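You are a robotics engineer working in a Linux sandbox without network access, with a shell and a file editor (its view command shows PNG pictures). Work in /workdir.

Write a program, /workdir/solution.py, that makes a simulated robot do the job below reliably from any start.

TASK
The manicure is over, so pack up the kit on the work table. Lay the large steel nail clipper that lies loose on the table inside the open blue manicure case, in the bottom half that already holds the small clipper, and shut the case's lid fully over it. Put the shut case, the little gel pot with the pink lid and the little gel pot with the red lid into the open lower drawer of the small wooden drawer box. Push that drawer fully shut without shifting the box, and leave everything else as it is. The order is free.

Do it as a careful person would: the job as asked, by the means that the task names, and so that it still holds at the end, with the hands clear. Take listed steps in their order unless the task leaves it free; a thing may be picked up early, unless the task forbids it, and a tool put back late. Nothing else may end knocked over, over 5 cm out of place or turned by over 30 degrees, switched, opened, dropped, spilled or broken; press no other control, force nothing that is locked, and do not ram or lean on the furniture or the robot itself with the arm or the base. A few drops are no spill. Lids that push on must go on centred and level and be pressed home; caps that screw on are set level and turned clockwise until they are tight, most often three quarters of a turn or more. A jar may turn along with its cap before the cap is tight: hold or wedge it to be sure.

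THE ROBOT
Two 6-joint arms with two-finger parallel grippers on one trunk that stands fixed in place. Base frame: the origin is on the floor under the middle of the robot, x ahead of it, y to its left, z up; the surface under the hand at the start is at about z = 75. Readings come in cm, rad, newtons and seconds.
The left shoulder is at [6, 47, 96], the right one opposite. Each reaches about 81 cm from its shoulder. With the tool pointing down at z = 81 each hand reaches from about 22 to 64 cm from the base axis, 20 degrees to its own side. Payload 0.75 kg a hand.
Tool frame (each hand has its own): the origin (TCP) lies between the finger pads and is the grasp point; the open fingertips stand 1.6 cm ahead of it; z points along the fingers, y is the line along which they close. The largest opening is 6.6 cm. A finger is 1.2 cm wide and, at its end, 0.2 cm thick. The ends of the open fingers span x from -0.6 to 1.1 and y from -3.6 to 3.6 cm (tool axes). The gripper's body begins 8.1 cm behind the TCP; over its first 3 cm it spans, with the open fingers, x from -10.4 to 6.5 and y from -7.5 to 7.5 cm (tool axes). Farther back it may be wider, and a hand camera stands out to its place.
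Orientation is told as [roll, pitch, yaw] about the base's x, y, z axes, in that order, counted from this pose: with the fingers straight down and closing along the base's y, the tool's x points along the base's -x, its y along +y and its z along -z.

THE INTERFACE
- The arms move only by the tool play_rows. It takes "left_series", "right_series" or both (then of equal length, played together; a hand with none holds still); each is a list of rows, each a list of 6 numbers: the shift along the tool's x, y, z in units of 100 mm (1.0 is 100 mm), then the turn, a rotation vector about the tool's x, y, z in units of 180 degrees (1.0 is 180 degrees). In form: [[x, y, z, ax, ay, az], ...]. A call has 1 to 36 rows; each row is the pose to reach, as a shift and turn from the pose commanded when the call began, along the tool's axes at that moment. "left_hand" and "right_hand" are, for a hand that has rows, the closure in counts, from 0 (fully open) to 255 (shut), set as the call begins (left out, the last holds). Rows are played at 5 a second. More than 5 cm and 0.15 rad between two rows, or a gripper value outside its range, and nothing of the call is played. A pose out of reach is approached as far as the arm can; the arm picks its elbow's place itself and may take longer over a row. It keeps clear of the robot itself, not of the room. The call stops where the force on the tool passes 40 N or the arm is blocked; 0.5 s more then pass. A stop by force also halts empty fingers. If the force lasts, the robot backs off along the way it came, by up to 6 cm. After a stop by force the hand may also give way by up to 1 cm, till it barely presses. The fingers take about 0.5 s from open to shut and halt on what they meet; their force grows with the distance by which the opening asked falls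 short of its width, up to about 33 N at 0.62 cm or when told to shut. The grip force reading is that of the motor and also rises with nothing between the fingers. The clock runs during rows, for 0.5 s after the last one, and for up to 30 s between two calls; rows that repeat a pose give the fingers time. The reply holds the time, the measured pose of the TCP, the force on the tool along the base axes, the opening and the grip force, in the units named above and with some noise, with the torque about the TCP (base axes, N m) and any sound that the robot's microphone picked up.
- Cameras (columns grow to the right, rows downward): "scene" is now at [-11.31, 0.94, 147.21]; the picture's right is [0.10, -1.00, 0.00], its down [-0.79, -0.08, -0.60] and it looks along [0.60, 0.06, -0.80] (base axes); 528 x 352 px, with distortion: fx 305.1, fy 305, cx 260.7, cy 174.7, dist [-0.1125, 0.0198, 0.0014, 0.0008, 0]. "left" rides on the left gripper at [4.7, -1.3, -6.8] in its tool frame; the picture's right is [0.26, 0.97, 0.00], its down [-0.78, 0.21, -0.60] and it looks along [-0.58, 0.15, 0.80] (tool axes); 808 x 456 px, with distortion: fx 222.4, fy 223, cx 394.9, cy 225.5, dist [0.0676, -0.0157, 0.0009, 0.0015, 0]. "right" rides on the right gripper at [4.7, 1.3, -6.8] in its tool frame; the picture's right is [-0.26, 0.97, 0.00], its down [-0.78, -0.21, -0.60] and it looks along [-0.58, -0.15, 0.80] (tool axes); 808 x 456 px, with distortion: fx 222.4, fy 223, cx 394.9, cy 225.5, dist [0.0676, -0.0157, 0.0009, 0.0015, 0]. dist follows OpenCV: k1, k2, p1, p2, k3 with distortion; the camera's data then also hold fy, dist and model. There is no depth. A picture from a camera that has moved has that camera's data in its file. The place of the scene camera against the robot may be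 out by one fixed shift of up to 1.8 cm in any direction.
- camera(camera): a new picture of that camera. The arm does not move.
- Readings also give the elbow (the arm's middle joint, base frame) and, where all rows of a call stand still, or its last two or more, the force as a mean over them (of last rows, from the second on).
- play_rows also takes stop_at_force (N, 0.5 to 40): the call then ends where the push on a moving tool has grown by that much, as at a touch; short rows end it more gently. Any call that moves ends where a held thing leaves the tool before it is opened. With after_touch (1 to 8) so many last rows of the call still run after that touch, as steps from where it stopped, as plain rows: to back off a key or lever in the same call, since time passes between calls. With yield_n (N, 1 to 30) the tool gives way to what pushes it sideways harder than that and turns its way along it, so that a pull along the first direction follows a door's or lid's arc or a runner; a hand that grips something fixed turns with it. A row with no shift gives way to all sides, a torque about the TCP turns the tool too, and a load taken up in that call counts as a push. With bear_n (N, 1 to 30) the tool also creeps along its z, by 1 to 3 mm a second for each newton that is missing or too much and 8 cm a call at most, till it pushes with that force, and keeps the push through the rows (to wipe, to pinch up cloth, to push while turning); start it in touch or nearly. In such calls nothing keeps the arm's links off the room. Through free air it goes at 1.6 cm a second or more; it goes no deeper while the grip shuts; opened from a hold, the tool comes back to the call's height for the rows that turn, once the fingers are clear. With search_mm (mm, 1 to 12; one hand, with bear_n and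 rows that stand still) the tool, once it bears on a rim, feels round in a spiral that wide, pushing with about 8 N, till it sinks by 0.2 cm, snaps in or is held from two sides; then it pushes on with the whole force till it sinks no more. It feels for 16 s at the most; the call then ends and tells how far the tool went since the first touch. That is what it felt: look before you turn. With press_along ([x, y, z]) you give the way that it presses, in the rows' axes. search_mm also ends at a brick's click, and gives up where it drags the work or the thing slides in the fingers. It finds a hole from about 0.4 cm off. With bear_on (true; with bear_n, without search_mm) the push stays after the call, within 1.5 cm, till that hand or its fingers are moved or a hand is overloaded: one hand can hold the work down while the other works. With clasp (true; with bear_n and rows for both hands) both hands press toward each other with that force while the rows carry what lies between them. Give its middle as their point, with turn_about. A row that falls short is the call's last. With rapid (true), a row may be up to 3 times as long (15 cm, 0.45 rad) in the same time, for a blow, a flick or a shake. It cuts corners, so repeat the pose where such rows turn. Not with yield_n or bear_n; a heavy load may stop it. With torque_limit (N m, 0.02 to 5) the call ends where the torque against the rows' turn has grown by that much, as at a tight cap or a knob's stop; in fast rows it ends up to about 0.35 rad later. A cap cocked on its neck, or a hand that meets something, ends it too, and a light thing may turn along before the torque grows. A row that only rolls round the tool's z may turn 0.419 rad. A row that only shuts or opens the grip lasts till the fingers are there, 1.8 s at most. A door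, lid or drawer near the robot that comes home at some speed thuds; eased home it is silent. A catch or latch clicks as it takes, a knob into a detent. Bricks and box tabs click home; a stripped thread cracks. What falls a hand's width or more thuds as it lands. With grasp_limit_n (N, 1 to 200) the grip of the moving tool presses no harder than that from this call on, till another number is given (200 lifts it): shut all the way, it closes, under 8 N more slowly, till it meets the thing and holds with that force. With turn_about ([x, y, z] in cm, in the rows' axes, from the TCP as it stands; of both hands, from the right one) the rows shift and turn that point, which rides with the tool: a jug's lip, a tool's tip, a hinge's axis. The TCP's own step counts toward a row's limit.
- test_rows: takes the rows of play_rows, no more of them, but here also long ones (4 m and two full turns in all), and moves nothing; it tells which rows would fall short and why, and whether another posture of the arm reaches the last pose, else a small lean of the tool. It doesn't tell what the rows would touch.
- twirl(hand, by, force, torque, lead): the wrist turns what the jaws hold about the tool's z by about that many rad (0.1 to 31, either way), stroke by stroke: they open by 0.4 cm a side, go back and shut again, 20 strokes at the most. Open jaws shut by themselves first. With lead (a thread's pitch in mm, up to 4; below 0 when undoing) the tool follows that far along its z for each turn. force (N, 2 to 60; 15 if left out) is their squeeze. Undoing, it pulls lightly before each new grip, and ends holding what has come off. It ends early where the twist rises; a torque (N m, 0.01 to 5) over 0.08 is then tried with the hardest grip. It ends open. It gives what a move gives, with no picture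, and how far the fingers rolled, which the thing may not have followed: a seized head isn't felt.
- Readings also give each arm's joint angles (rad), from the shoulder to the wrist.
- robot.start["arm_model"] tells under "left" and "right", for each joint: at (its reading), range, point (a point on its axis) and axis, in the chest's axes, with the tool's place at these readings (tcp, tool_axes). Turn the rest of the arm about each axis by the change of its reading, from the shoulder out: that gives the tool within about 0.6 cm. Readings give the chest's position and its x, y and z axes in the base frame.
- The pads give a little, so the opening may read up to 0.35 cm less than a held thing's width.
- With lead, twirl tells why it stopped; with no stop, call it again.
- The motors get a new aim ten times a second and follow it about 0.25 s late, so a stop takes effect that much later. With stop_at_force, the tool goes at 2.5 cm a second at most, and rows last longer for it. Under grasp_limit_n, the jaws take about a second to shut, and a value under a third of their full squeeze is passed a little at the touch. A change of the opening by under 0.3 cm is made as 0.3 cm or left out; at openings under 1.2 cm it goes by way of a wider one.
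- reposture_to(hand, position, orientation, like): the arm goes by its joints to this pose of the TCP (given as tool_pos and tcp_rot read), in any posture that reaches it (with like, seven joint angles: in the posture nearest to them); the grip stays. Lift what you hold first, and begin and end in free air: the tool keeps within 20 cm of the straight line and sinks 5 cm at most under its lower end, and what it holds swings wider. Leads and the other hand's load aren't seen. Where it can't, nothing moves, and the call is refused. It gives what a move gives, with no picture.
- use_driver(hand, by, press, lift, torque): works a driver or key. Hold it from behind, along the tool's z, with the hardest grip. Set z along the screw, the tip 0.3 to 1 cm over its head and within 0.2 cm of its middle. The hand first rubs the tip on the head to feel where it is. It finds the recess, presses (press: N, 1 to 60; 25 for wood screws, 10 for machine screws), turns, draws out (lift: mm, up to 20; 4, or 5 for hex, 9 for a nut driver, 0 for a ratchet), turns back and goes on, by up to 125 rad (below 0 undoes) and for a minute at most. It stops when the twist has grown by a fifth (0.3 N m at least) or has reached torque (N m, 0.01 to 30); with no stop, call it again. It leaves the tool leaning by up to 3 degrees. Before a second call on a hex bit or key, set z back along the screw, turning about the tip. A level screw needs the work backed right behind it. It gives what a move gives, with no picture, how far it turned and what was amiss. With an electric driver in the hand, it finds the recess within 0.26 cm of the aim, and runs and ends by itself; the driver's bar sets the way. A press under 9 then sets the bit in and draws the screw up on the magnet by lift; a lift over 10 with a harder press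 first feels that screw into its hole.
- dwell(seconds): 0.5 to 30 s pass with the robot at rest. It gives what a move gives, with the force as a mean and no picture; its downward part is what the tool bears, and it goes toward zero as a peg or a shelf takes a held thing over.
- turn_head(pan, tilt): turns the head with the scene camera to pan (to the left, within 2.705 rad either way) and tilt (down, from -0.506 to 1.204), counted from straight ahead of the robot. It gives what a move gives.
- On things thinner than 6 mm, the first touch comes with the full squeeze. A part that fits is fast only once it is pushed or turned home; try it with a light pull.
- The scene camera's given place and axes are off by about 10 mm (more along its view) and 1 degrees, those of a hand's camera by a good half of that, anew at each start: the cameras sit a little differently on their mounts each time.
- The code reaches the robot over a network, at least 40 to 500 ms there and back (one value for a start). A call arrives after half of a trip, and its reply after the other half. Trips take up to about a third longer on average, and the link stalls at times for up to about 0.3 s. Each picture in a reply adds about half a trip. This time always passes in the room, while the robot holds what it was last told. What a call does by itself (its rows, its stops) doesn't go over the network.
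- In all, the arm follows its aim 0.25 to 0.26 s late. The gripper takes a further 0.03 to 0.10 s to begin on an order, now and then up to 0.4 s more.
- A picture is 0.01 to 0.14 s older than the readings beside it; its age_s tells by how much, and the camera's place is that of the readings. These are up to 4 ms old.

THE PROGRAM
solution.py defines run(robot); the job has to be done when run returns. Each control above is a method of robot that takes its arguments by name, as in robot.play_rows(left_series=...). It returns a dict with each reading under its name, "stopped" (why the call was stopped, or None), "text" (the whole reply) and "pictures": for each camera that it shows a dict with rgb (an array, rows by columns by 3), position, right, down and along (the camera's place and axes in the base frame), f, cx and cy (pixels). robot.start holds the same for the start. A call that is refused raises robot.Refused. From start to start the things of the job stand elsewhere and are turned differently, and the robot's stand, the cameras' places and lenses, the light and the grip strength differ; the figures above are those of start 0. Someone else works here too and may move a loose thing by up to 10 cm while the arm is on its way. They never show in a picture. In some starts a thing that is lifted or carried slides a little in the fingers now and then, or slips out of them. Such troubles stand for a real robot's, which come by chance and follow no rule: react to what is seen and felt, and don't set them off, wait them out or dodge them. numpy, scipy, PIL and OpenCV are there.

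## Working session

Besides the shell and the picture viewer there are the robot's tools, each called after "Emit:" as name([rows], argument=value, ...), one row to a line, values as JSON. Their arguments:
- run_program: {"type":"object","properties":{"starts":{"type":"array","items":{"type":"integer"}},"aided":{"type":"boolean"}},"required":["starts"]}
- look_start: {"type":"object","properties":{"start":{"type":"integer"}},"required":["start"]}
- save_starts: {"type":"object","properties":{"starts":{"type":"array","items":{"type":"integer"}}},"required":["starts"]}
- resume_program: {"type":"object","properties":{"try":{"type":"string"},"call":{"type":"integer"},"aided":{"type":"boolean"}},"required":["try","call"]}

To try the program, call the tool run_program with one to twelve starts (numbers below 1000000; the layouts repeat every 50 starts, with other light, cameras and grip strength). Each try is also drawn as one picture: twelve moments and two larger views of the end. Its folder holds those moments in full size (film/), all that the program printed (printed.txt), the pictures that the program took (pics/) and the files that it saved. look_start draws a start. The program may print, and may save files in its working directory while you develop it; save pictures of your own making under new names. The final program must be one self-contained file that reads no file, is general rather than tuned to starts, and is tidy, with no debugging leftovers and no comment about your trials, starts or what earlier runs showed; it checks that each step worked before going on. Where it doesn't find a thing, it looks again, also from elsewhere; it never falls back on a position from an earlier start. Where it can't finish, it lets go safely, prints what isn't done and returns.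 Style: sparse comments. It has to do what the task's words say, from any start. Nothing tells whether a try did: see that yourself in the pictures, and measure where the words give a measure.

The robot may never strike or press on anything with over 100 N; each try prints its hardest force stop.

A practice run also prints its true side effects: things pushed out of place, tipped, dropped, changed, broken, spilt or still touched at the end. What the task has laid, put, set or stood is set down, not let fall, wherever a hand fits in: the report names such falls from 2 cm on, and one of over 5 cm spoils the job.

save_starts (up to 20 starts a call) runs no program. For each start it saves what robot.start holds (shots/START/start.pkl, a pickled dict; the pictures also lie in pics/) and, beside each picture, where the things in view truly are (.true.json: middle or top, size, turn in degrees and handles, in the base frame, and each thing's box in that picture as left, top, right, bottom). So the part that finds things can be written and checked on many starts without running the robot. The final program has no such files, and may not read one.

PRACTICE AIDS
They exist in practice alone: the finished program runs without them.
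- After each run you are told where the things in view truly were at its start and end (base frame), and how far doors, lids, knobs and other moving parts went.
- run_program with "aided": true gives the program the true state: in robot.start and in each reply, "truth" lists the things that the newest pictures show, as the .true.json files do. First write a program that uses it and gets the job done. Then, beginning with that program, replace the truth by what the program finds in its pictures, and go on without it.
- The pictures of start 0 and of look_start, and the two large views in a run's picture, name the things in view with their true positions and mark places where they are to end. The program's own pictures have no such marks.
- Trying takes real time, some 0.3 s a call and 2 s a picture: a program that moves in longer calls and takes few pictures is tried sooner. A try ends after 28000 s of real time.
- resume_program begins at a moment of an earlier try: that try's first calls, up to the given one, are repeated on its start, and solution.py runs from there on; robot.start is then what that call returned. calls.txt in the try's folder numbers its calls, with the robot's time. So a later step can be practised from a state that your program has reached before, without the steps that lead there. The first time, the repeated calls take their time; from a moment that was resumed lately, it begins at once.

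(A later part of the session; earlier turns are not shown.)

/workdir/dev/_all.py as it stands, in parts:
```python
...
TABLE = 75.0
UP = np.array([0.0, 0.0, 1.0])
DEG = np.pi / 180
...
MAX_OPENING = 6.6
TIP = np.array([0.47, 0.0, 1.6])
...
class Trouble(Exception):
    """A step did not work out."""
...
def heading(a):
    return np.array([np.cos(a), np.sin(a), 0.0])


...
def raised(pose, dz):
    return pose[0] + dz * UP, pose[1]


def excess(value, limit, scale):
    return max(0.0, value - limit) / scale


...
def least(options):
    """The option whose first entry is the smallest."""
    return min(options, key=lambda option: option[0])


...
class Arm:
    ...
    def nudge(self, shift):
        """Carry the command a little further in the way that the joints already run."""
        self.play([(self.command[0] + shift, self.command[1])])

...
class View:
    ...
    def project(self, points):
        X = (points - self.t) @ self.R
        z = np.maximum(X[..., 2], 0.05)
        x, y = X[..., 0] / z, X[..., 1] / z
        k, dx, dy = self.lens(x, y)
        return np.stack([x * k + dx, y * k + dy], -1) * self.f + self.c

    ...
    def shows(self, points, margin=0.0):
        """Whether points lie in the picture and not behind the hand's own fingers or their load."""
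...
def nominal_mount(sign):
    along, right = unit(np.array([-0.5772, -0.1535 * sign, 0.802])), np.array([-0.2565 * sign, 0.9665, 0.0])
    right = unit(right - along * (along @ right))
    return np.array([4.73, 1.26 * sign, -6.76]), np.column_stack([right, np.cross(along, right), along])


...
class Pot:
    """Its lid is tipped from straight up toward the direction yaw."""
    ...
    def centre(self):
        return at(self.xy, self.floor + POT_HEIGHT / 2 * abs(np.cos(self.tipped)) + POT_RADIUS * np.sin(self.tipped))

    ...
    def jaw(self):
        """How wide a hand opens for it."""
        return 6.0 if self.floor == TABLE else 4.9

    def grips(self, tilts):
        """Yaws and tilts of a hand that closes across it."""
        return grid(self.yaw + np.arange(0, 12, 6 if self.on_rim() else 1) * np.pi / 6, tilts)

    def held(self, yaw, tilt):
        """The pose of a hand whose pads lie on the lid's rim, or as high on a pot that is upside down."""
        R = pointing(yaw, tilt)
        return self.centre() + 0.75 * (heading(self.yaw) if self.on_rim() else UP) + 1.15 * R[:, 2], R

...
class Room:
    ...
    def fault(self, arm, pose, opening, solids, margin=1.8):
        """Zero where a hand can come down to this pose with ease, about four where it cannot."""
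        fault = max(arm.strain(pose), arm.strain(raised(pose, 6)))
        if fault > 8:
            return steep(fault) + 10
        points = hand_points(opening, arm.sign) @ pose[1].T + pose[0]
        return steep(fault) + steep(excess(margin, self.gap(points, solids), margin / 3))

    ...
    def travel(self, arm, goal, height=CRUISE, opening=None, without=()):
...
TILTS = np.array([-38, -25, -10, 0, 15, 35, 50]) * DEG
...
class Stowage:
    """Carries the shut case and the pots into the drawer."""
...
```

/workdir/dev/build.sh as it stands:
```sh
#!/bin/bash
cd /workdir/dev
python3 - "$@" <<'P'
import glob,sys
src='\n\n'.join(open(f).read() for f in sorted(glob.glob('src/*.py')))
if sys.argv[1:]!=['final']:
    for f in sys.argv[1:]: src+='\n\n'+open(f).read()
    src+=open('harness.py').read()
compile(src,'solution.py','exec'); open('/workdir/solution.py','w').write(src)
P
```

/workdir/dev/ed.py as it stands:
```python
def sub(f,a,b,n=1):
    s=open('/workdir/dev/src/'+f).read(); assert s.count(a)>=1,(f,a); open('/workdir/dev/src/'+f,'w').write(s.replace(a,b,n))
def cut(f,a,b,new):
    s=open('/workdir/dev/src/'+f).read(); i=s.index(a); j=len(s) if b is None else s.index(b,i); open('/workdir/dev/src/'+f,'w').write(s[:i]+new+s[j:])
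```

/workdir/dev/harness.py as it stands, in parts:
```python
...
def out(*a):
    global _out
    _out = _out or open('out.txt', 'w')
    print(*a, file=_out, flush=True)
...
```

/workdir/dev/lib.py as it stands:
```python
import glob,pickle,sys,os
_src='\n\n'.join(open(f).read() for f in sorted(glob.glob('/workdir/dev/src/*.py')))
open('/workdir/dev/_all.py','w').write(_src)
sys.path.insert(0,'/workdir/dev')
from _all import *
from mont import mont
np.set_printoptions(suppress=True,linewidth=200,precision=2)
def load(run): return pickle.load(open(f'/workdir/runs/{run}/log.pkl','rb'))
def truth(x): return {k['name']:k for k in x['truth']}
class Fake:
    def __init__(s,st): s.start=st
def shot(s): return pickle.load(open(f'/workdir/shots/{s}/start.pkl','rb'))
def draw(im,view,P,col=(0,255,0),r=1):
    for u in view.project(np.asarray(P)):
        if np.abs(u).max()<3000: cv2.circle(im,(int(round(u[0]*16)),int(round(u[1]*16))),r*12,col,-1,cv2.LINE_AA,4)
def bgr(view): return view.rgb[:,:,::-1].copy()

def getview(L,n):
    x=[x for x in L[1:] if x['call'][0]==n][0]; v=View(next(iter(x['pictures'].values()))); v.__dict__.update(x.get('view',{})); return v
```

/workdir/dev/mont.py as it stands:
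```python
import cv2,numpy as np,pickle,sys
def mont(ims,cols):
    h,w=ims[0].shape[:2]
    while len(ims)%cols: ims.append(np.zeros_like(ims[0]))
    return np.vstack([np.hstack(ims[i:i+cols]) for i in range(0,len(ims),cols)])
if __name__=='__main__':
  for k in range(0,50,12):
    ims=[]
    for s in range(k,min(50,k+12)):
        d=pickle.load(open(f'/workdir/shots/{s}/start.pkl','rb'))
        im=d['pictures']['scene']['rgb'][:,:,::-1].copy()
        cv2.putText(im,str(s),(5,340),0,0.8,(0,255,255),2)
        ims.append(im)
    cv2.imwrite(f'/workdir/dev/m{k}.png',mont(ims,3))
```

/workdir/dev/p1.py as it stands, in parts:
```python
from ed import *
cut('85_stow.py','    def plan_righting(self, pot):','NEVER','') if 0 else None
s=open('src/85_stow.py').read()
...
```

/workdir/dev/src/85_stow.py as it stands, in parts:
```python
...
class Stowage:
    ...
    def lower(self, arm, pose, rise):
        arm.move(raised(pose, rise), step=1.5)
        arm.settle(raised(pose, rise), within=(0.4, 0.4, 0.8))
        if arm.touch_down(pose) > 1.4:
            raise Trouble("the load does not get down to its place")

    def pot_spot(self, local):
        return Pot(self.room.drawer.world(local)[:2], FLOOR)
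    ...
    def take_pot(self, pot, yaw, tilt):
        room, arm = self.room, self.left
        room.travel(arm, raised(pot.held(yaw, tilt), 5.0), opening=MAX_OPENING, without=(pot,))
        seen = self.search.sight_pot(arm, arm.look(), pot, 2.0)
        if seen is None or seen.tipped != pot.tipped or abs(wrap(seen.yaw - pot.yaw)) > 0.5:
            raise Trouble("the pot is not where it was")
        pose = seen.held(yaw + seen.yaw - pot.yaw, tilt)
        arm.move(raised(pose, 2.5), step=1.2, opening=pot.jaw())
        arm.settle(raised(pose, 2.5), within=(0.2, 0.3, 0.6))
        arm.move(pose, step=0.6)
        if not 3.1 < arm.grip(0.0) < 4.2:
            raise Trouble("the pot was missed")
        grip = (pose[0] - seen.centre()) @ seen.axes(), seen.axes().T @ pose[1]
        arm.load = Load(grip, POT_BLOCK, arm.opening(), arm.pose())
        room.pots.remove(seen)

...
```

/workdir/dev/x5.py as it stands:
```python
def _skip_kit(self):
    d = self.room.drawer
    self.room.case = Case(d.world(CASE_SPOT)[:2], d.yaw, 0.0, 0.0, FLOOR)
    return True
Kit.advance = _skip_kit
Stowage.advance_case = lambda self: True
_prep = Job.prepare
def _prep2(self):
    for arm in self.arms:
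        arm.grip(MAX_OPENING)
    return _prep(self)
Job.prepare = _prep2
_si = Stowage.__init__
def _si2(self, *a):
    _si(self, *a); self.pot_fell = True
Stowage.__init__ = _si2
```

View /workdir/dev/a.png

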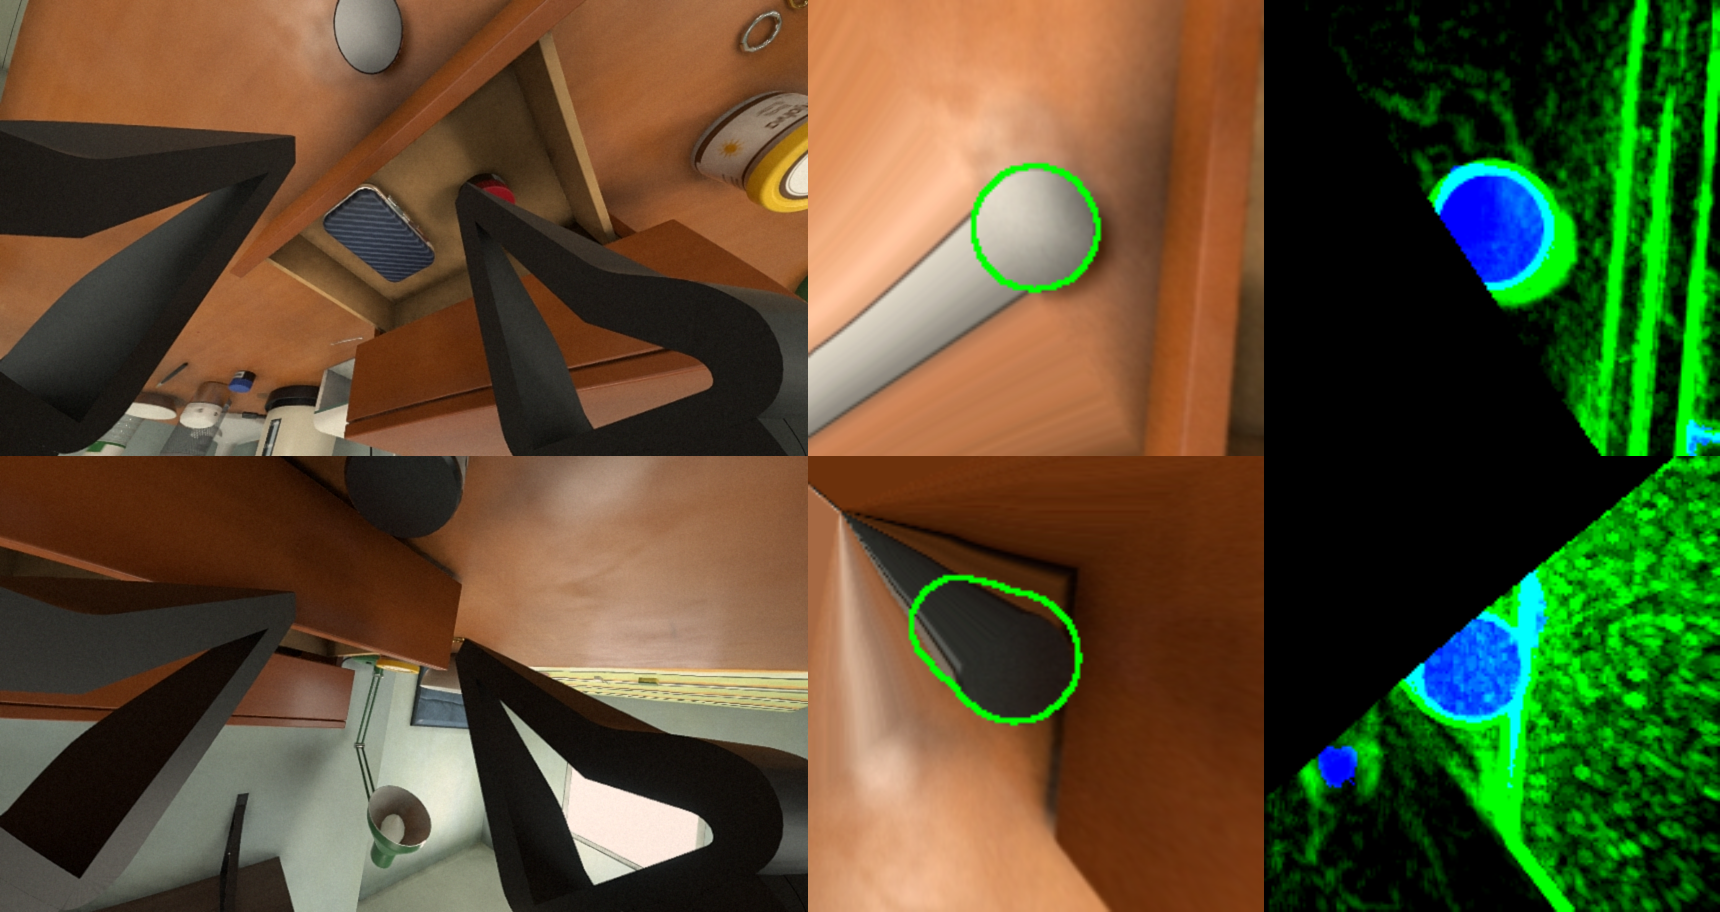

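```bash
cd /workdir/dev; cat > t54.py <<'E'
from lib import *
L=load('041_start70047'); v0=getview(L,77)
place,axes=nominal_mount(-1)
for tipped in (0,np.pi/2):
  for k in (0,.5,.7):
    row=[]
    for tilt in np.array([-38,-30,-25,-10,0,15,20,30,35,50])*DEG:
        pot=Pot(np.array([30.,20]),TABLE,0,tipped,0); tip,R=pot.held(0,tilt)
        tip=tip+5*UP-k*5*np.tan(max(tilt-0*DEG,0))*heading(0)
        v=copy.copy(v0); v.tcp=tip-R@TIP; v.tool=R; v.t=v.tcp+R@place; v.R=R@axes
        P=pot.centre()+np.array([[1.9*np.cos(a),1.9*np.sin(a),z] for a in np.arange(12)*np.pi/6 for z in (-1.2,1.2)])@pot.axes().T
        uv=v.project(P); row.append(f'{round(tilt/DEG)}:{uv[:,1].min():.0f}-{uv[:,1].max():.0f}/{v.shows(P,.1).mean():.1f}')
    print(round(tipped/DEG),k,*row)
E
python3 t54.py
```

```text
0 0 -38:181-245/1.0 -30:170-234/1.0 -25:162-227/1.0 -10:135-206/1.0 0:114-192/1.0 15:79-171/1.0 20:66-163/1.0 30:37-149/1.0 35:22-142/1.0 50:-30-120/0.8
0 0.5 -38:181-245/1.0 -30:170-234/1.0 -25:162-227/1.0 -10:135-206/1.0 0:114-192/1.0 15:93-180/1.0 20:86-175/1.0 30:73-166/1.0 35:66-161/1.0 50:51-145/1.0
0 0.7 -38:181-245/1.0 -30:170-234/1.0 -25:162-227/1.0 -10:135-206/1.0 0:114-192/1.0 15:99-183/1.0 20:94-179/1.0 30:84-172/1.0 35:80-167/1.0 50:71-153/1.0
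90 0 -38:171-227/1.0 -30:160-217/1.0 -25:153-211/1.0 -10:128-194/1.0 0:108-183/1.0 15:74-167/1.0 20:61-162/1.0 30:33-151/1.0 35:18-146/1.0 50:-33-133/0.8
90 0.5 -38:171-227/1.0 -30:160-217/1.0 -25:153-211/1.0 -10:128-194/1.0 0:108-183/1.0 15:89-177/1.0 20:83-175/1.0 30:70-170/1.0 35:65-167/1.0 50:52-158/1.0
90 0.7 -38:171-227/1.0 -30:160-217/1.0 -25:153-211/1.0 -10:128-194/1.0 0:108-183/1.0 15:95-181/1.0 20:90-180/1.0 30:83-177/1.0 35:79-174/1.0 50:72-165/1.0
```

```bash
cd /workdir/dev; cat > p5.py <<'E'
from ed import *
sub('85_stow.py','''        room.travel(arm, raised(pot.held(yaw, tilt), 5.0), opening=MAX_OPENING, without=(pot,))
''','''        tip, R = raised(pot.held(yaw, tilt), 5.0)
        room.travel(arm, (tip - excess(tilt, 20 * DEG, 0.18) * heading(yaw), R), opening=MAX_OPENING, without=(pot,))
''')
E
python3 p5.py; ./build.sh x5.py; head -3 ../runs/041_start70047/calls.txt; grep -n " 467.5 s" ../runs/041_start70047/calls.txt
```

```text
1 1.1 s turn_head
2 2.9 s reposture_to
3 3.0 s camera
251:251 467.5 s play_rows
```

Emit:
resume_program(try="041_start70047", call=251, aided=true)

```text
start 70047: the program ran to its end; ended at 576 s after 55 calls; force stops 0; side effects: none; picture: runs/042_start70047/film.png
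truly, at the start (base frame, cm): large nail clipper middle [29.3, -32.6, 75.1], turned -58.0 degrees; manicure case middle [51.5, -21.6, 75.7], turned 28.0 degrees; blue manicure case lid middle [49.5, -17.9, 79.1], turned to 92.3 degrees (shut 0.0, open 180.0); inside of the drawer box lower drawer top [44.8, 10.0, 76.6], turned -90.0 degrees; pink gel pot middle [37.0, 32.0, 76.0], turned -90.0 degrees; red gel pot middle [27.0, 30.0, 76.0], turned -90.0 degrees; drawer box lower drawer middle [44.5, 10.0, 77.8], slid to 14.0 (shut 0.0, open 14.5); red gel pot lid middle [27.0, 30.0, 76.9], turned -90.0 degrees; drawer box upper drawer middle [58.5, 10.0, 84.4], slid to 0.0 (shut 0.0, open 14.5); blue set large nail clipper lever middle [29.6, -33.1, 75.4], turned to -0.0 degrees (shut 0.0, open 174.0); pink gel pot lid middle [37.0, 32.0, 76.9], turned -90.0 degrees; blue set large nail clipper jaw middle [29.6, -33.0, 75.3], turned to -0.0 degrees (shut 0.0, open 2.0); blue set large clipper elastic middle [50.8, -23.5, 75.6], slid to -0.0 (shut 0.0, open 0.6); small drawer box middle [61.0, 10.0, 82.1], turned -90.0 degrees; lid middle [54.5, 32.5, 79.8], turned -70.0 degrees; silver ring middle [47.1, 33.1, 75.2], turned -90.0 degrees
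truly, at the end (base frame, cm): manicure case middle [44.3, 5.9, 77.1], turned 1.0 degrees; blue manicure case lid middle [44.3, 5.9, 78.4], turned to 1.0 degrees (shut 0.0, open 180.0); inside of the drawer box lower drawer top [44.1, 9.8, 76.6], turned -89.0 degrees; pink gel pot middle [36.9, 12.6, 82.7], turned 80.0 degrees; red gel pot middle [46.1, 15.1, 77.6], turned 153.0 degrees; drawer box lower drawer middle [43.8, 9.8, 77.8], slid to 14.38 (shut 0.0, open 14.5); gold ring middle [46.0, 35.7, 75.2], turned -90.0 degrees; gel brush middle [47.3, -50.0, 75.4], turned -86.0 degrees; silver ring middle [47.1, 33.1, 75.2], turned -90.0 degrees; pink gel pot lid middle [36.9, 12.6, 83.5], turned 80.0 degrees; lid middle [54.5, 32.5, 79.8], turned -70.0 degrees; soak bowl middle [52.5, 46.5, 78.4], turned -90.0 degrees; dial middle [56.0, -50.0, 79.8], turned to 0.0 degrees (shut 0.0, open 355.0); blue gel pot lid middle [56.5, -39.9, 76.9], turned -76.0 degrees; body butter jar middle [54.5, 32.5, 77.5], turned -70.0 degrees; kitchen timer middle [56.0, -50.0, 76.7], turned -90.0 degrees
truly, parts that move: blue manicure case lid turns from 0 (shut) to 180 (open) degrees: 92.3 at the start, 1 to 92.3 on the way, 1 at the end; drawer box lower drawer slides from 0 (shut) to 145 (open) mm: 140 at the start, 140 to 145 on the way, 143.8 at the end; drawer box upper drawer slides from 0 (shut) to 145 (open) mm: 0 at the start, 0 to 0 on the way, 0 at the end; blue set large nail clipper lever turns from 0 (shut) to 174 (open) degrees: -0 at the start, -0 to -0 on the way, -0 at the end; blue set large nail clipper jaw turns from 0 (shut) to 2 (open) degrees: -0 at the start, -0 to -0 on the way, -0 at the end; blue set large clipper elastic slides from 0 (shut)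 to 6 (open) mm: -0 at the start, -0 to -0 on the way, -0 at the end; dial turns from 0 (shut) to 355 (open) degrees: 0 at the start, 0 to 0 on the way, 0 at the end; blue case clasp button slides from 0 (shut) to 2 (open) mm: -0 at the start, -0 to -0 on the way, -0 at the end
Not done: putting the pots into the drawer, shutting the drawer (a gel pot is not to be found within the left hand's reach).
```

```bash
cd /workdir/dev; grep -v "fit_drawer\|fit_shut" ../runs/042_start70047/out.txt | sed -n 1,100p | cut -c1-200; sed -n 249,254p ../runs/042_start70047/calls.txt
```

```text
      T manicure case [44.2, 5.9, 77.1] 1.0 0
      T icure case lid [44.2, 5.9, 78.4] 1.0
      T pink gel pot [36.8, 12.3, 84.7] 82.0 1
      T red gel pot [45.2, 14.9, 77.6] 123.0 0
      T x lower drawer [43.7, 9.8, 77.8] 14.5
1 play l 4 469.0 [36.36, 11.53, 85.82] [  2  -9 180] F [-11  11   1] op 6.57
      T pink gel pot [36.8, 12.6, 82.7] 80.0 0
2 play r 4 470.4 [30.36, -42.02, 98.32] [0 1 0] F [ 0 -1  1] op 6.59
3 turn r 0 471.5 [30.36, -42.02, 98.32] [0 1 0] F [-1  0  0] op 6.59
4 repo l 0 474.4 [28.66, 37.85, 98.13] [ 0  1 -1] F [11 -6  1] op 6.57
5 camera left
  = find_mount (([ 4.09 -0.61 -6.74], R[-143.    -0.7 -105.5]), 1.00)
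6 repo r 0 475.5 [30.36, -42.02, 98.32] [0 1 0] F [-1  0  0] op 6.59
7 camera right
  = find_mount (([ 4.43  1.07 -6.35], R[-143.    -0.1  -75.5]), 1.00)
8 camera scene
  = table_edge 21.00
9 camera scene
10 play l 32 484.0 [40.46, 10.03, 93.84] [  -1   -1 -180] F [-14  15  -4] op 6.57
11 camera left
12 play l 32 493.7 [28.31, 38.13, 98.35] [-2 -3  0] F [10 -6  1] op 6.57
>> advance_pots .
13 play l 13 496.9 [38.02, 8.94, 93.76] [ -2 -16   6] F [-9 15 -3] op 6.57
14 camera left
15 play l 4 499.9 [35.25, 6.58, 93.69] [ -3 -16   6] F [-8 15 -3] op 6.57
16 camera left
17 play l 28 507.7 [42.8, 10.99, 93.89] [   3   -1 -135] F [-12  12  -2] op 6.57
18 camera left
  = pots_inside L[0.96 2.86 0.37] (Pot([43.86 14.33] tip 0 yaw 0 s 1.00))
19 play l 13 512.3 [43.17, 14.25, 83.3] [   3   22 -179] F [ 3 -3  6] op 6.57
20 camera left
  = sight_pot L[0.96 2.86 0.37] Pot([45.17 14.11] tip 0 yaw 0 s 0.97)
21 play l 3 514.2 [44.58, 13.99, 81.08] [   3   22 -179] F [-11  10   4] op 4.87
22 play l 5 515.8 [44.66, 14.12, 78.49] [   3   22 -179] F [ 1 -2  6] op 4.87
23 play l 4 517.4 [44.74, 14.16, 78.43] [   3   22 -179] F [-1  2  5] op 3.63
24 play l 7 519.4 [44.65, 14.27, 84.48] [   2   21 -180] F [ -1   2 -10] op 3.65
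25 play l 8 521.7 [42.32, 14.27, 85.54] [   3   20 -149] F [-10  13   0] op 3.65
26 camera left
>> lower . L[0.96 2.86 0.37] ([46.27 14.95 77.47], R[   0.   20. -150.]) 7.00
27 play l 5 523.5 [45.43, 14.58, 85.47] [   3   20 -149] F [-12  13   0] op 3.65
28 play l 8 525.7 [45.25, 14.34, 79.52] [   3   20 -149] F [ 3 -3  5] op 3.65
29 play l 2 526.7 [45.32, 14.41, 79.02] [   3   20 -149] F [-7  7  4] op 3.65
30 play l 1 527.6 [45.3, 14.45, 78.58] [   3   20 -149] F [-11  11   5] op 3.65
31 play l 1 528.5 [45.42, 14.33, 78.29] [   3   20 -149] F [-8  8  6] op 3.64
32 play l 1 529.3 [45.52, 14.32, 78.29] [   4   20 -149] F [-2  0 10] op 3.63
  = touch_down L[0.96 2.86 0.37] -0.14
33 play l 4 530.7 [45.58, 14.44, 78.25] [   3   20 -149] F [-6  7  8] op 4.7
      T manicure case [44.3, 5.9, 77.1] 1.0 0
      T icure case lid [44.3, 5.9, 78.4] 1.0
      T pink gel pot [36.9, 12.6, 82.7] 80.0 0
      T x lower drawer [43.8, 9.8, 77.8] 14.38
34 play l 3 531.9 [45.52, 14.25, 79.65] [   4   20 -149] F [ 1  0 -8] op 4.73
35 play l 7 533.9 [45.58, 14.34, 86.12] [   3   21 -149] F [-1  0 -9] op 4.73
>> advance_pots .
36 play l 30 540.6 [39.08, 8.97, 94.38] [ -3 -16   6] F [  9 -11  -2] op 6.59
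37 camera left
      T red gel pot [46.1, 15.1, 77.6] 153.0 0
38 play l 4 543.5 [36.39, 6.86, 93.81] [ -3 -15   6] F [-9 16 -4] op 6.59
39 camera left
40 play l 4 546.1 [39.96, 11.5, 93.67] [ -3 -15   1] F [ 11 -15   0] op 6.59
41 camera left
  = pots_inside L[1.83 2.89 0.31] (Pot([45.09 14.58] tip 0 yaw 0 s 1.00))
42 play l 12 550.6 [28.45, 37.9, 98.78] [-3 -3  0] F [10 -5  1] op 6.59
43 camera scene
44 play l 10 555.6 [37.51, 19.08, 100.1] [ -2 -18 -41] F [-9  9 -4] op 6.59
45 camera left
46 play l 8 559.9 [32.45, 32.76, 98.22] [ -2  -3 -28] F [10 -7  1] op 6.59
47 camera left
48 play l 12 563.6 [27.39, 5.26, 98.29] [ -2 -18 -62] F [-6 13 -3] op 6.59
49 camera left
50 play l 14 568.2 [46.23, 35.85, 98.13] [ -2  -2 -15] F [-15   3  -5] op 6.59
51 camera left
52 play l 11 572.0 [30.26, 15.73, 98.36] [ -2  -3 -52] F [-9 12 -5] op 6.59
53 camera left
54 play l 10 576.0 [28.67, 37.87, 98.63] [-3 -3  0] F [11 -4  2] op 6.59
55 camera scene
!! advance_pots Lost("a gel pot is not to be found within the left hand's reach")
>> let_go .
249 461.4 s play_rows
250 463.6 s play_rows
251 467.4 s play_rows
252 469.0 s play_rows
253 470.4 s play_rows
254 471.5 s turn_head
```

```bash
cd /workdir/runs; for d in 022* 024* 025* 026*; do echo $d $(grep turn_head $d/calls.txt | tr '\n' ' '); head -8 $d/out.txt | grep "gel pot"; done; ls -d 021* 023*
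```

```text
022_start28 1 1.1 s turn_head 116 212.9 s turn_head
      T pink gel pot [36.7, 23.7, 77.6] -120.0 0
024_start2 1 1.4 s turn_head 202 325.1 s turn_head
      T pink gel pot [37.4, 37.6, 76.0] -98.0 0
      T red gel pot [26.1, 32.7, 76.3] -158.0 180
025_start1 1 1.2 s turn_head 193 321.1 s turn_head
      T pink gel pot [37.0, 37.0, 76.0] -90.0 0
      T red gel pot [46.1, 23.7, 77.9] 29.0 180
026_start1 1 1.2 s turn_head 193 321.1 s turn_head
      T pink gel pot [37.0, 37.0, 76.0] -90.0 0
      T red gel pot [46.1, 23.7, 77.9] 29.0 180
021_start28
021_start33
021_start35
021_start36
021_start37
021_start38
021_start40
021_start42
023_start0
023_start1
023_start2
023_start48
```

Emit:
resume_program(try="023_start2", call=199, aided=true)

```text
start 2: the program ran to its end; ended at 572 s after 149 calls; force stops 0; side effects: none; picture: runs/043_start2/film.png
truly, at the start (base frame, cm): large nail clipper middle [25.1, -23.0, 75.1], turned 47.0 degrees; manicure case middle [46.5, -15.4, 75.7], turned -175.0 degrees; blue manicure case lid middle [46.8, -19.5, 79.1], turned to 92.3 degrees (shut 0.0, open 180.0); inside of the drawer box lower drawer top [44.8, 20.0, 76.6], turned -90.0 degrees; pink gel pot middle [37.0, 42.0, 76.0], turned -90.0 degrees; red gel pot middle [27.0, 40.0, 76.0], turned -90.0 degrees; drawer box lower drawer middle [44.5, 20.0, 77.8], slid to 14.0 (shut 0.0, open 14.5); drawer box upper drawer middle [58.5, 20.0, 84.4], slid to 0.0 (shut 0.0, open 14.5); blue set ear pick elastic middle [47.0, -19.4, 79.9], slid to -0.0 (shut 0.0, open 0.6); blue set tweezers elastic middle [47.0, -19.3, 78.8], slid to -0.0 (shut 0.0, open 0.6); blue case clasp button middle [46.2, -12.2, 76.2], slid to -0.0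 (shut 0.0, open 0.2); blue set file elastic middle [46.9, -19.1, 77.5], slid to -0.0 (shut 0.0, open 0.6); blue set large clipper elastic middle [47.8, -13.9, 75.6], slid to -0.0 (shut 0.0, open 0.6); blue set small nail clipper lever middle [47.6, -16.6, 75.8], turned to -0.0 degrees (shut 0.0, open 174.0); blue set spare elastic middle [47.9, -15.3, 75.5], slid to -0.0 (shut 0.0, open 0.6); small drawer box middle [61.0, 20.0, 82.1], turned -90.0 degrees
truly, at the end (base frame, cm): drawer box lower drawer middle [58.5, 20.0, 77.8], slid to 0.0 (shut 0.0, open 14.5); gel brush middle [47.3, -40.1, 75.4], turned -86.0 degrees; night light switch middle [33.6, -65.0, 81.4], turned to -10.0 degrees (shut -10.0, open 10.0); practice nail on a white stand middle [40.0, -58.0, 76.6], turned -90.0 degrees; gold ring middle [46.0, 45.7, 75.2], turned -90.0 degrees; silver ring middle [47.1, 43.1, 75.2], turned -90.0 degrees; night light middle [33.2, -65.0, 77.3], turned -90.0 degrees; dial middle [56.0, -40.0, 79.8], turned to 0.0 degrees (shut 0.0, open 355.0); practice nail on a black stand middle [40.0, -63.0, 76.6], turned -90.0 degrees; lid middle [54.5, 42.5, 79.8], turned -70.0 degrees; kitchen timer middle [56.0, -40.0, 76.7], turned -90.0 degrees; trinket dish middle [51.0, -56.5, 76.2], turned -90.0 degrees; body butter jar middle [54.5, 42.5, 77.5], turned -70.0 degrees; lid middle [51.0, -70.0, 96.0], turned -90.0 degrees; brush pot middle [59.5, -48.5, 79.9], turned -90.0 degrees; practice nail on a green stand middle [40.0, -68.0, 76.6], turned -90.0 degrees
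truly, parts that move: blue manicure case lid turns from 0 (shut) to 180 (open) degrees: 92.3 at the start, -0 to 94.9 on the way, 1 at the end; drawer box lower drawer slides from 0 (shut) to 145 (open) mm: 140 at the start, -0 to 140 on the way, 0 at the end; drawer box upper drawer slides from 0 (shut) to 145 (open) mm: 0 at the start, 0 to 0 on the way, 0 at the end; blue set ear pick elastic slides from 0 (shut) to 6 (open) mm: -0 at the start, -0 to -0 on the way, -0 at the end; blue set tweezers elastic slides from 0 (shut) to 6 (open) mm: -0 at the start, -0 to -0 on the way, -0 at the end; blue case clasp button slides from 0 (shut) to 2 (open) mm: -0 at the start, -0 to -0 on the way, -0 at the end; blue set file elastic slides from 0 (shut) to 6 (open) mm: -0 at the start, -0 to -0 on the way, -0 at the end; blue set large clipper elastic slides from 0 (shut) to 6 (open) mm: -0 at the start, -0 to 2.1 on the way, 2 at the end
```

Emit:
resume_program(try="023_start1", call=190, aided=true)

```text
start 1: the program ran to its end; ended at 437 s after 65 calls; force stops 0; side effects: red gel tipped; red gel was dropped, not set down; picture: runs/044_start1/film.png
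truly, at the start (base frame, cm): large nail clipper middle [44.0, -33.6, 75.1], turned 159.0 degrees; manicure case middle [43.8, -10.9, 75.7], turned 32.0 degrees; blue manicure case lid middle [41.5, -7.3, 79.1], turned to 92.3 degrees (shut 0.0, open 180.0); inside of the drawer box lower drawer top [44.8, 15.0, 76.6], turned -90.0 degrees; pink gel pot middle [37.0, 37.0, 76.0], turned -90.0 degrees; red gel pot middle [27.0, 35.0, 76.0], turned -90.0 degrees; drawer box lower drawer middle [44.5, 15.0, 77.8], slid to 14.0 (shut 0.0, open 14.5); pink gel pot lid middle [37.0, 37.0, 76.9], turned -90.0 degrees; drawer box upper drawer middle [58.5, 15.0, 84.4], slid to 0.0 (shut 0.0, open 14.5); red gel pot lid middle [27.0, 35.0, 76.9], turned -90.0 degrees; blue set small nail clipper lever middle [42.2, -10.3, 75.8], turned to -0.0 degrees (shut 0.0, open 174.0); blue set small clipper elastic middle [41.8, -10.5, 75.7], slid to 0.24 (shut 0.0, open 0.6); blue set small nail clipper jaw middle [42.1, -10.3, 75.7], turned to -0.0 degrees (shut 0.0, open 2.0); small nail clipper middle [41.7, -10.6, 75.5], turned 32.0 degrees; blue set spare elastic middle [42.5, -11.6, 75.5], slid to -0.0 (shut 0.0, open 0.6); blue set large clipper elastic middle [43.3, -12.8, 75.6], slid to -0.0 (shut 0.0, open 0.6)
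truly, at the end (base frame, cm): drawer box lower drawer middle [58.5, 15.0, 77.8], slid to 0.0 (shut 0.0, open 14.5); gel brush middle [47.3, -45.1, 75.4], turned -86.0 degrees; gold ring middle [46.0, 40.7, 75.2], turned -90.0 degrees; silver ring middle [47.1, 38.1, 75.2], turned -90.0 degrees; dial middle [56.0, -45.0, 79.8], turned to 0.0 degrees (shut 0.0, open 355.0); practice nail on a white stand middle [40.0, -63.0, 76.6], turned -90.0 degrees; lid middle [54.5, 37.5, 79.8], turned -70.0 degrees; night light switch middle [33.6, -70.0, 81.4], turned to -10.0 degrees (shut -10.0, open 10.0); kitchen timer middle [56.0, -45.0, 76.7], turned -90.0 degrees; body butter jar middle [54.5, 37.5, 77.5], turned -70.0 degrees; night light middle [33.2, -70.0, 77.3], turned -90.0 degrees; soak bowl middle [52.5, 51.5, 78.4], turned -90.0 degrees; blue gel pot lid middle [56.5, -34.9, 76.9], turned -76.0 degrees; blue gel pot middle [56.5, -34.9, 76.0], turned -76.0 degrees; practice nail on a black stand middle [40.0, -68.0, 76.6], turned -90.0 degrees; trinket dish middle [51.0, -61.5, 76.2], turned -90.0 degrees
truly, parts that move: blue manicure case lid turns from 0 (shut) to 180 (open) degrees: 92.3 at the start, -0 to 94.1 on the way, 1 at the end; drawer box lower drawer slides from 0 (shut) to 145 (open) mm: 140 at the start, -0 to 140 on the way, 0 at the end; drawer box upper drawer slides from 0 (shut) to 145 (open) mm: 0 at the start, 0 to 0 on the way, 0 at the end; blue set small nail clipper lever turns from 0 (shut) to 174 (open) degrees: -0 at the start, -0 to -0 on the way, -0 at the end; blue set small clipper elastic slides from 0 (shut) to 6 (open) mm: 2.4 at the start, 2.4 to 2.4 on the way, 2.4 at the end; blue set small nail clipper jaw turns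 from 0 (shut) to 2 (open) degrees: -0 at the start, -0 to -0 on the way, -0 at the end; blue set spare elastic slides from 0 (shut) to 6 (open) mm: -0 at the start, -0 to -0 on the way, -0 at the end; blue set large clipper elastic slides from 0 (shut) to 6 (open) mm: -0 at the start, -0 to 2.1 on the way, 2 at the end
Not done: standing up a pot that lies in the drawer where the fingers do not fit round it.
```

```bash
cd /workdir/runs; for r in 043_start2 044_start1; do echo == $r; grep "gel pot\|plan_righting\|>> right\|!!\|pots_inside\|sight_pot" $r/out.txt | awk '{k=$0; if ($0 ~ /gel pot/) {last=$0} else {if (last!="") print last; last=""; print}}' | cut -c1-170 | head -48; done; cat 025_start1/printed.txt 026_start1/printed.txt 027_start1/printed.txt
```

```text
== 043_start2
      T red gel pot [26.1, 32.7, 76.3] -158.0 180
  = pots_inside L[-1.44  0.5   0.4 ] ()
  = sight_pot L[-1.44  0.5   0.4 ] Pot([37.11 38.11] tip 0 yaw 0 s 0.98)
  = sight_pot L[-1.44  0.5   0.4 ] Pot([37.5 37.6] tip 0 yaw 0 s 0.97)
      T pink gel pot [45.6, 23.5, 77.6] 172.0 0
  = pots_inside L[-1.55  0.36  0.42] (Pot([46.02 23.19] tip 0 yaw 0 s 0.99))
  = sight_pot L[-1.55  0.36  0.42] Pot([25.72 33.11] tip 180 yaw 0 s 0.86)
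>> right_pot . Pot([25.72 33.11] tip 180 yaw 0 s 0.86)
  = plan_righting (0.52, -0.66, R[  0. -35.  90.], Pot([35.26 47.79] tip 107 yaw 90 s 0.00))
  = sight_pot L[-1.55  0.36  0.42] Pot([25.76 32.72] tip 180 yaw 0 s 0.85)
      T red gel pot [35.1, 47.0, 76.9] -177.0 90
  = pots_inside L[-1.4   0.6   0.42] (Pot([45.91 23.19] tip 0 yaw 0 s 0.99))
  = sight_pot L[-1.4   0.6   0.42] Pot([35.03 47.33] tip 90 yaw 86 s 0.81)
>> right_pot . Pot([35.03 47.33] tip 90 yaw 86 s 0.81)
  = plan_righting (1.50, -0.66, R[  0. -35.  90.], Pot([38.27 47.6 ] tip 17 yaw 90 s 0.00))
  = sight_pot L[-1.4   0.6   0.42] Pot([34.77 47.11] tip 90 yaw 90 s 0.88)
      T red gel pot [38.5, 47.9, 76.0] 102.0 0
  = pots_inside L[-1.36  0.55  0.42] (Pot([46.1  23.21] tip 0 yaw 0 s 0.99))
  = sight_pot L[-1.36  0.55  0.42] Pot([38.58 48.13] tip 0 yaw 0 s 0.98)
  = sight_pot L[-1.36  0.55  0.42] Pot([38.62 48.04] tip 0 yaw 0 s 0.97)
      T red gel pot [41.9, 23.5, 77.6] 12.0 0
  = pots_inside L[-1.76  0.96  0.41] (Pot([46.3  23.03] tip 0 yaw 0 s 0.99), Pot([42.23 23.73] tip 0 yaw 0 s 0.98))
== 044_start1
      T red gel pot [46.1, 23.7, 77.9] 29.0 180
  = pots_inside L[2.14 1.73 0.28] (Pot([45.   23.73] tip 180 yaw 0 s 0.48))
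  = sight_pot L[2.14 1.73 0.28] Pot([36.99 36.75] tip 0 yaw 0 s 0.97)
  = sight_pot L[2.14 1.73 0.28] Pot([36.95 36.98] tip 0 yaw 0 s 0.96)
      T pink gel pot [41.9, 19.1, 77.6] -120.0 0
  = pots_inside L[1.88 1.84 0.28] (Pot([41.11 18.74] tip 0 yaw 0 s 0.97), Pot([45.02 23.79] tip 180 yaw 0 s 0.50))
Not done: putting the pots into the drawer, shutting the drawer (a gel pot is not to be found within the left hand's reach).
Trying again: the left arm was stopped: stopped in row 1 (left hand): the force on the tool passed its limit at 40 N (the readings are from after the stop); the commanded pose is now the measured one.
Trying again: the load does not get down to its place.
Not done: putting the pots into the drawer, shutting the drawer (a gel pot is not to be found within the left hand's reach).
Trying again: the left arm was stopped: stopped in row 1 (left hand): the force on the tool passed its limit at 40 N (the readings are from after the stop); the commanded pose is now the measured one.
```

```bash
cd /workdir/dev; cat x5.py > x10.py; cat >> x10.py <<'E'
_pg = Stowage.pot_grips
_first = []
def _pg2(self, pot, solids):
    g = _pg(self, pot, solids)
    if pot.tipped > 3:
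        return [least((self.room.fault(self.left, pot.held(*grip), pot.jaw(), solids), *grip) for grip in pot.grips(TILTS[-1:]))]
    return g
Stowage.pot_grips = _pg2
E
./build.sh x10.py
```

```text
(no output)
```

Emit:
resume_program(try="023_start2", call=199, aided=true)

```text
start 2: the program ran to its end; ended at 571 s after 135 calls; force stops 0; side effects: none; picture: runs/045_start2/film.png
truly, at the start (base frame, cm): large nail clipper middle [25.1, -23.0, 75.1], turned 47.0 degrees; manicure case middle [46.5, -15.4, 75.7], turned -175.0 degrees; blue manicure case lid middle [46.8, -19.5, 79.1], turned to 92.3 degrees (shut 0.0, open 180.0); inside of the drawer box lower drawer top [44.8, 20.0, 76.6], turned -90.0 degrees; pink gel pot middle [37.0, 42.0, 76.0], turned -90.0 degrees; red gel pot middle [27.0, 40.0, 76.0], turned -90.0 degrees; drawer box lower drawer middle [44.5, 20.0, 77.8], slid to 14.0 (shut 0.0, open 14.5); drawer box upper drawer middle [58.5, 20.0, 84.4], slid to 0.0 (shut 0.0, open 14.5); blue set ear pick elastic middle [47.0, -19.4, 79.9], slid to -0.0 (shut 0.0, open 0.6); blue set tweezers elastic middle [47.0, -19.3, 78.8], slid to -0.0 (shut 0.0, open 0.6); blue case clasp button middle [46.2, -12.2, 76.2], slid to -0.0 (shut 0.0, open 0.2); blue set file elastic middle [46.9, -19.1, 77.5], slid to -0.0 (shut 0.0, open 0.6); blue set large clipper elastic middle [47.8, -13.9, 75.6], slid to -0.0 (shut 0.0, open 0.6); blue set small nail clipper lever middle [47.6, -16.6, 75.8], turned to -0.0 degrees (shut 0.0, open 174.0); blue set spare elastic middle [47.9, -15.3, 75.5], slid to -0.0 (shut 0.0, open 0.6); small drawer box middle [61.0, 20.0, 82.1], turned -90.0 degrees
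truly, at the end (base frame, cm): drawer box lower drawer middle [58.5, 20.0, 77.8], slid to 0.0 (shut 0.0, open 14.5); gel brush middle [47.3, -40.1, 75.4], turned -86.0 degrees; night light switch middle [33.6, -65.0, 81.4], turned to -10.0 degrees (shut -10.0, open 10.0); practice nail on a white stand middle [40.0, -58.0, 76.6], turned -90.0 degrees; gold ring middle [46.0, 45.7, 75.2], turned -90.0 degrees; silver ring middle [47.1, 43.1, 75.2], turned -90.0 degrees; night light middle [33.2, -65.0, 77.3], turned -90.0 degrees; dial middle [56.0, -40.0, 79.8], turned to 0.0 degrees (shut 0.0, open 355.0); practice nail on a black stand middle [40.0, -63.0, 76.6], turned -90.0 degrees; lid middle [54.5, 42.5, 79.8], turned -70.0 degrees; kitchen timer middle [56.0, -40.0, 76.7], turned -90.0 degrees; trinket dish middle [51.0, -56.5, 76.2], turned -90.0 degrees; body butter jar middle [54.5, 42.5, 77.5], turned -70.0 degrees; lid middle [51.0, -70.0, 96.0], turned -90.0 degrees; brush pot middle [59.5, -48.5, 79.9], turned -90.0 degrees; practice nail on a green stand middle [40.0, -68.0, 76.6], turned -90.0 degrees
truly, parts that move: blue manicure case lid turns from 0 (shut) to 180 (open) degrees: 92.3 at the start, 1 to 92.3 on the way, 1 at the end; drawer box lower drawer slides from 0 (shut) to 145 (open) mm: 140 at the start, 0 to 140 on the way, 0 at the end; drawer box upper drawer slides from 0 (shut) to 145 (open) mm: 0 at the start, 0 to 0 on the way, 0 at the end; blue set ear pick elastic slides from 0 (shut) to 6 (open) mm: -0 at the start, -0 to -0 on the way, -0 at the end; blue set tweezers elastic slides from 0 (shut) to 6 (open) mm: -0 at the start, -0 to -0 on the way, -0 at the end; blue case clasp button slides from 0 (shut) to 2 (open)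 mm: -0 at the start, -0 to -0 on the way, -0 at the end; blue set file elastic slides from 0 (shut) to 6 (open) mm: -0 at the start, -0 to -0 on the way, -0 at the end; blue set large clipper elastic slides from 0 (shut) to 6 (open) mm: -0 at the start, -0 to -0 on the way, -0 at the end
```

```bash
cd /workdir/runs; for r in 045_start2; do echo == $r; grep "gel pot\|plan_righting\|>> right\|!!\|pots_inside\|sight_pot" $r/out.txt | awk '{k=$0; if ($0 ~ /gel pot/) {last=$0} else {if (last!="") print last; last=""; print}}' | cut -c1-170 | sed -n 6,30p; done
```

```text
== 045_start2
  = pots_inside L[-1.2   0.07  0.35] (Pot([47.53 24.06] tip 0 yaw 0 s 1.00))
  = sight_pot L[-1.2   0.07  0.35] Pot([25.8  33.16] tip 180 yaw 0 s 0.86)
>> right_pot . Pot([25.8  33.16] tip 180 yaw 0 s 0.86)
  = plan_righting (3.67, 0.87, R[   0.   25. -120.], Pot([30.77 33.23] tip 105 yaw 60 s 0.00))
  = sight_pot L[-1.2   0.07  0.35] Pot([26.03 33.08] tip 180 yaw 0 s 0.66)
      T red gel pot [29.7, 33.2, 76.9] -26.0 90
  = pots_inside L[-1.34  0.2   0.38] (Pot([47.21 24.22] tip 0 yaw 0 s 1.00))
  = sight_pot L[-1.34  0.2   0.38] Pot([29.86 33.53] tip 90 yaw 60 s 0.80)
>> right_pot . Pot([29.86 33.53] tip 90 yaw 60 s 0.80)
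  = plan_righting (1.05, -0.66, R[  0. -35. -90.], Pot([37.64 41.6 ] tip 17 yaw -90 s 0.00))
  = sight_pot L[-1.34  0.2   0.38] Pot([29.36 33.42] tip 90 yaw 60 s 0.76)
      T red gel pot [37.8, 41.5, 76.0] -95.0 0
  = pots_inside L[-1.4   0.31  0.41] (Pot([47.43 24.27] tip 0 yaw 0 s 1.00))
  = sight_pot L[-1.4   0.31  0.41] Pot([37.83 41.63] tip 0 yaw 0 s 0.98)
  = sight_pot L[-1.4   0.31  0.41] Pot([37.86 41.56] tip 0 yaw 0 s 0.98)
      T red gel pot [42.1, 22.6, 77.6] -156.0 0
  = pots_inside L[-2.16  1.14  0.44] (Pot([47.12 24.2 ] tip 0 yaw 0 s 1.00), Pot([42.18 22.66] tip 0 yaw 0 s 0.95))
```

```bash
cd /workdir/dev; cat > t55.py <<'E'
import glob,re,sys,numpy as np
np.set_printoptions(suppress=True,linewidth=200,precision=2)
rows=[]
for p in sys.argv[1:]:
  for d in sorted(glob.glob(f'/workdir/runs/{p}*')):
    T=open(d+'/out.txt').read().split('\n'); P=[]; inl=False
    for i,l in enumerate(T):
        if l.startswith('>> lower'): inl=True
        m=re.match(r'\d+ play (\w) \d+ \S+ \[(.*?)\] \[.*?\] F \[(.*?)\] op (\S+)',l)
        if m: P.append((float(m[2].split(',')[2]),float(m[3].split()[2]),float(m[4])))
        if '= touch_down' in l and inl:
            inl=False; N=[]
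            for k in T[i:i+30]:
                m=re.match(r'\d+ play (\w) \d+ \S+ \[(.*?)\] \[.*?\] F \[(.*?)\] op (\S+)',k)
                if m: N.append((float(m[2].split(',')[2]),float(m[3].split()[2]),float(m[4])))
            j=[j for j,n in enumerate(N) if n[2]>P[-1][2]+.25]
            if j: rows.append((P[-1][2]>5,float(l.split()[-1]),P[-1][1],N[j[0]][1],N[j[0]][0]-P[-1][0],N[0][0]-P[-1][0]))
A=np.array(rows)
for k,name in ((1,'case'),(0,'pot')):
    B=A[A[:,0]==k][:,1:]; print(name,len(B),'[rest, F touch, F open, dz open, dz next]'); print(np.percentile(B,[0,10,50,90,100],axis=0))
E
python3 t55.py 028 029 032 038
```

```text
case 69 [rest, F touch, F open, dz open, dz next]
[[-0.3   6.   -1.   -0.57 -0.57]
 [-0.04  7.    0.   -0.45 -0.45]
 [ 0.02 10.    6.   -0.25 -0.25]
 [ 0.2  13.   10.2   0.02  0.02]
 [ 0.44 16.   14.    0.05  0.05]]
pot 36 [rest, F touch, F open, dz open, dz next]
[[-0.39  4.   -2.   -0.75 -0.75]
 [-0.33  7.   -0.5  -0.54 -0.54]
 [-0.11 10.    5.   -0.18 -0.18]
 [ 0.54 12.   10.    0.02  0.02]
 [ 1.09 19.   11.    0.11  0.11]]
```

```bash
cd /workdir/dev; cat > p6.py <<'E'
from ed import *
sub('85_stow.py','''            raise Trouble("the load does not get down to its place")
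''','''            raise Trouble("the load does not get down to its place")
        arm.nudge(0.4 * UP)
''')
E
python3 p6.py; ./build.sh
```

```text
(no output)
```

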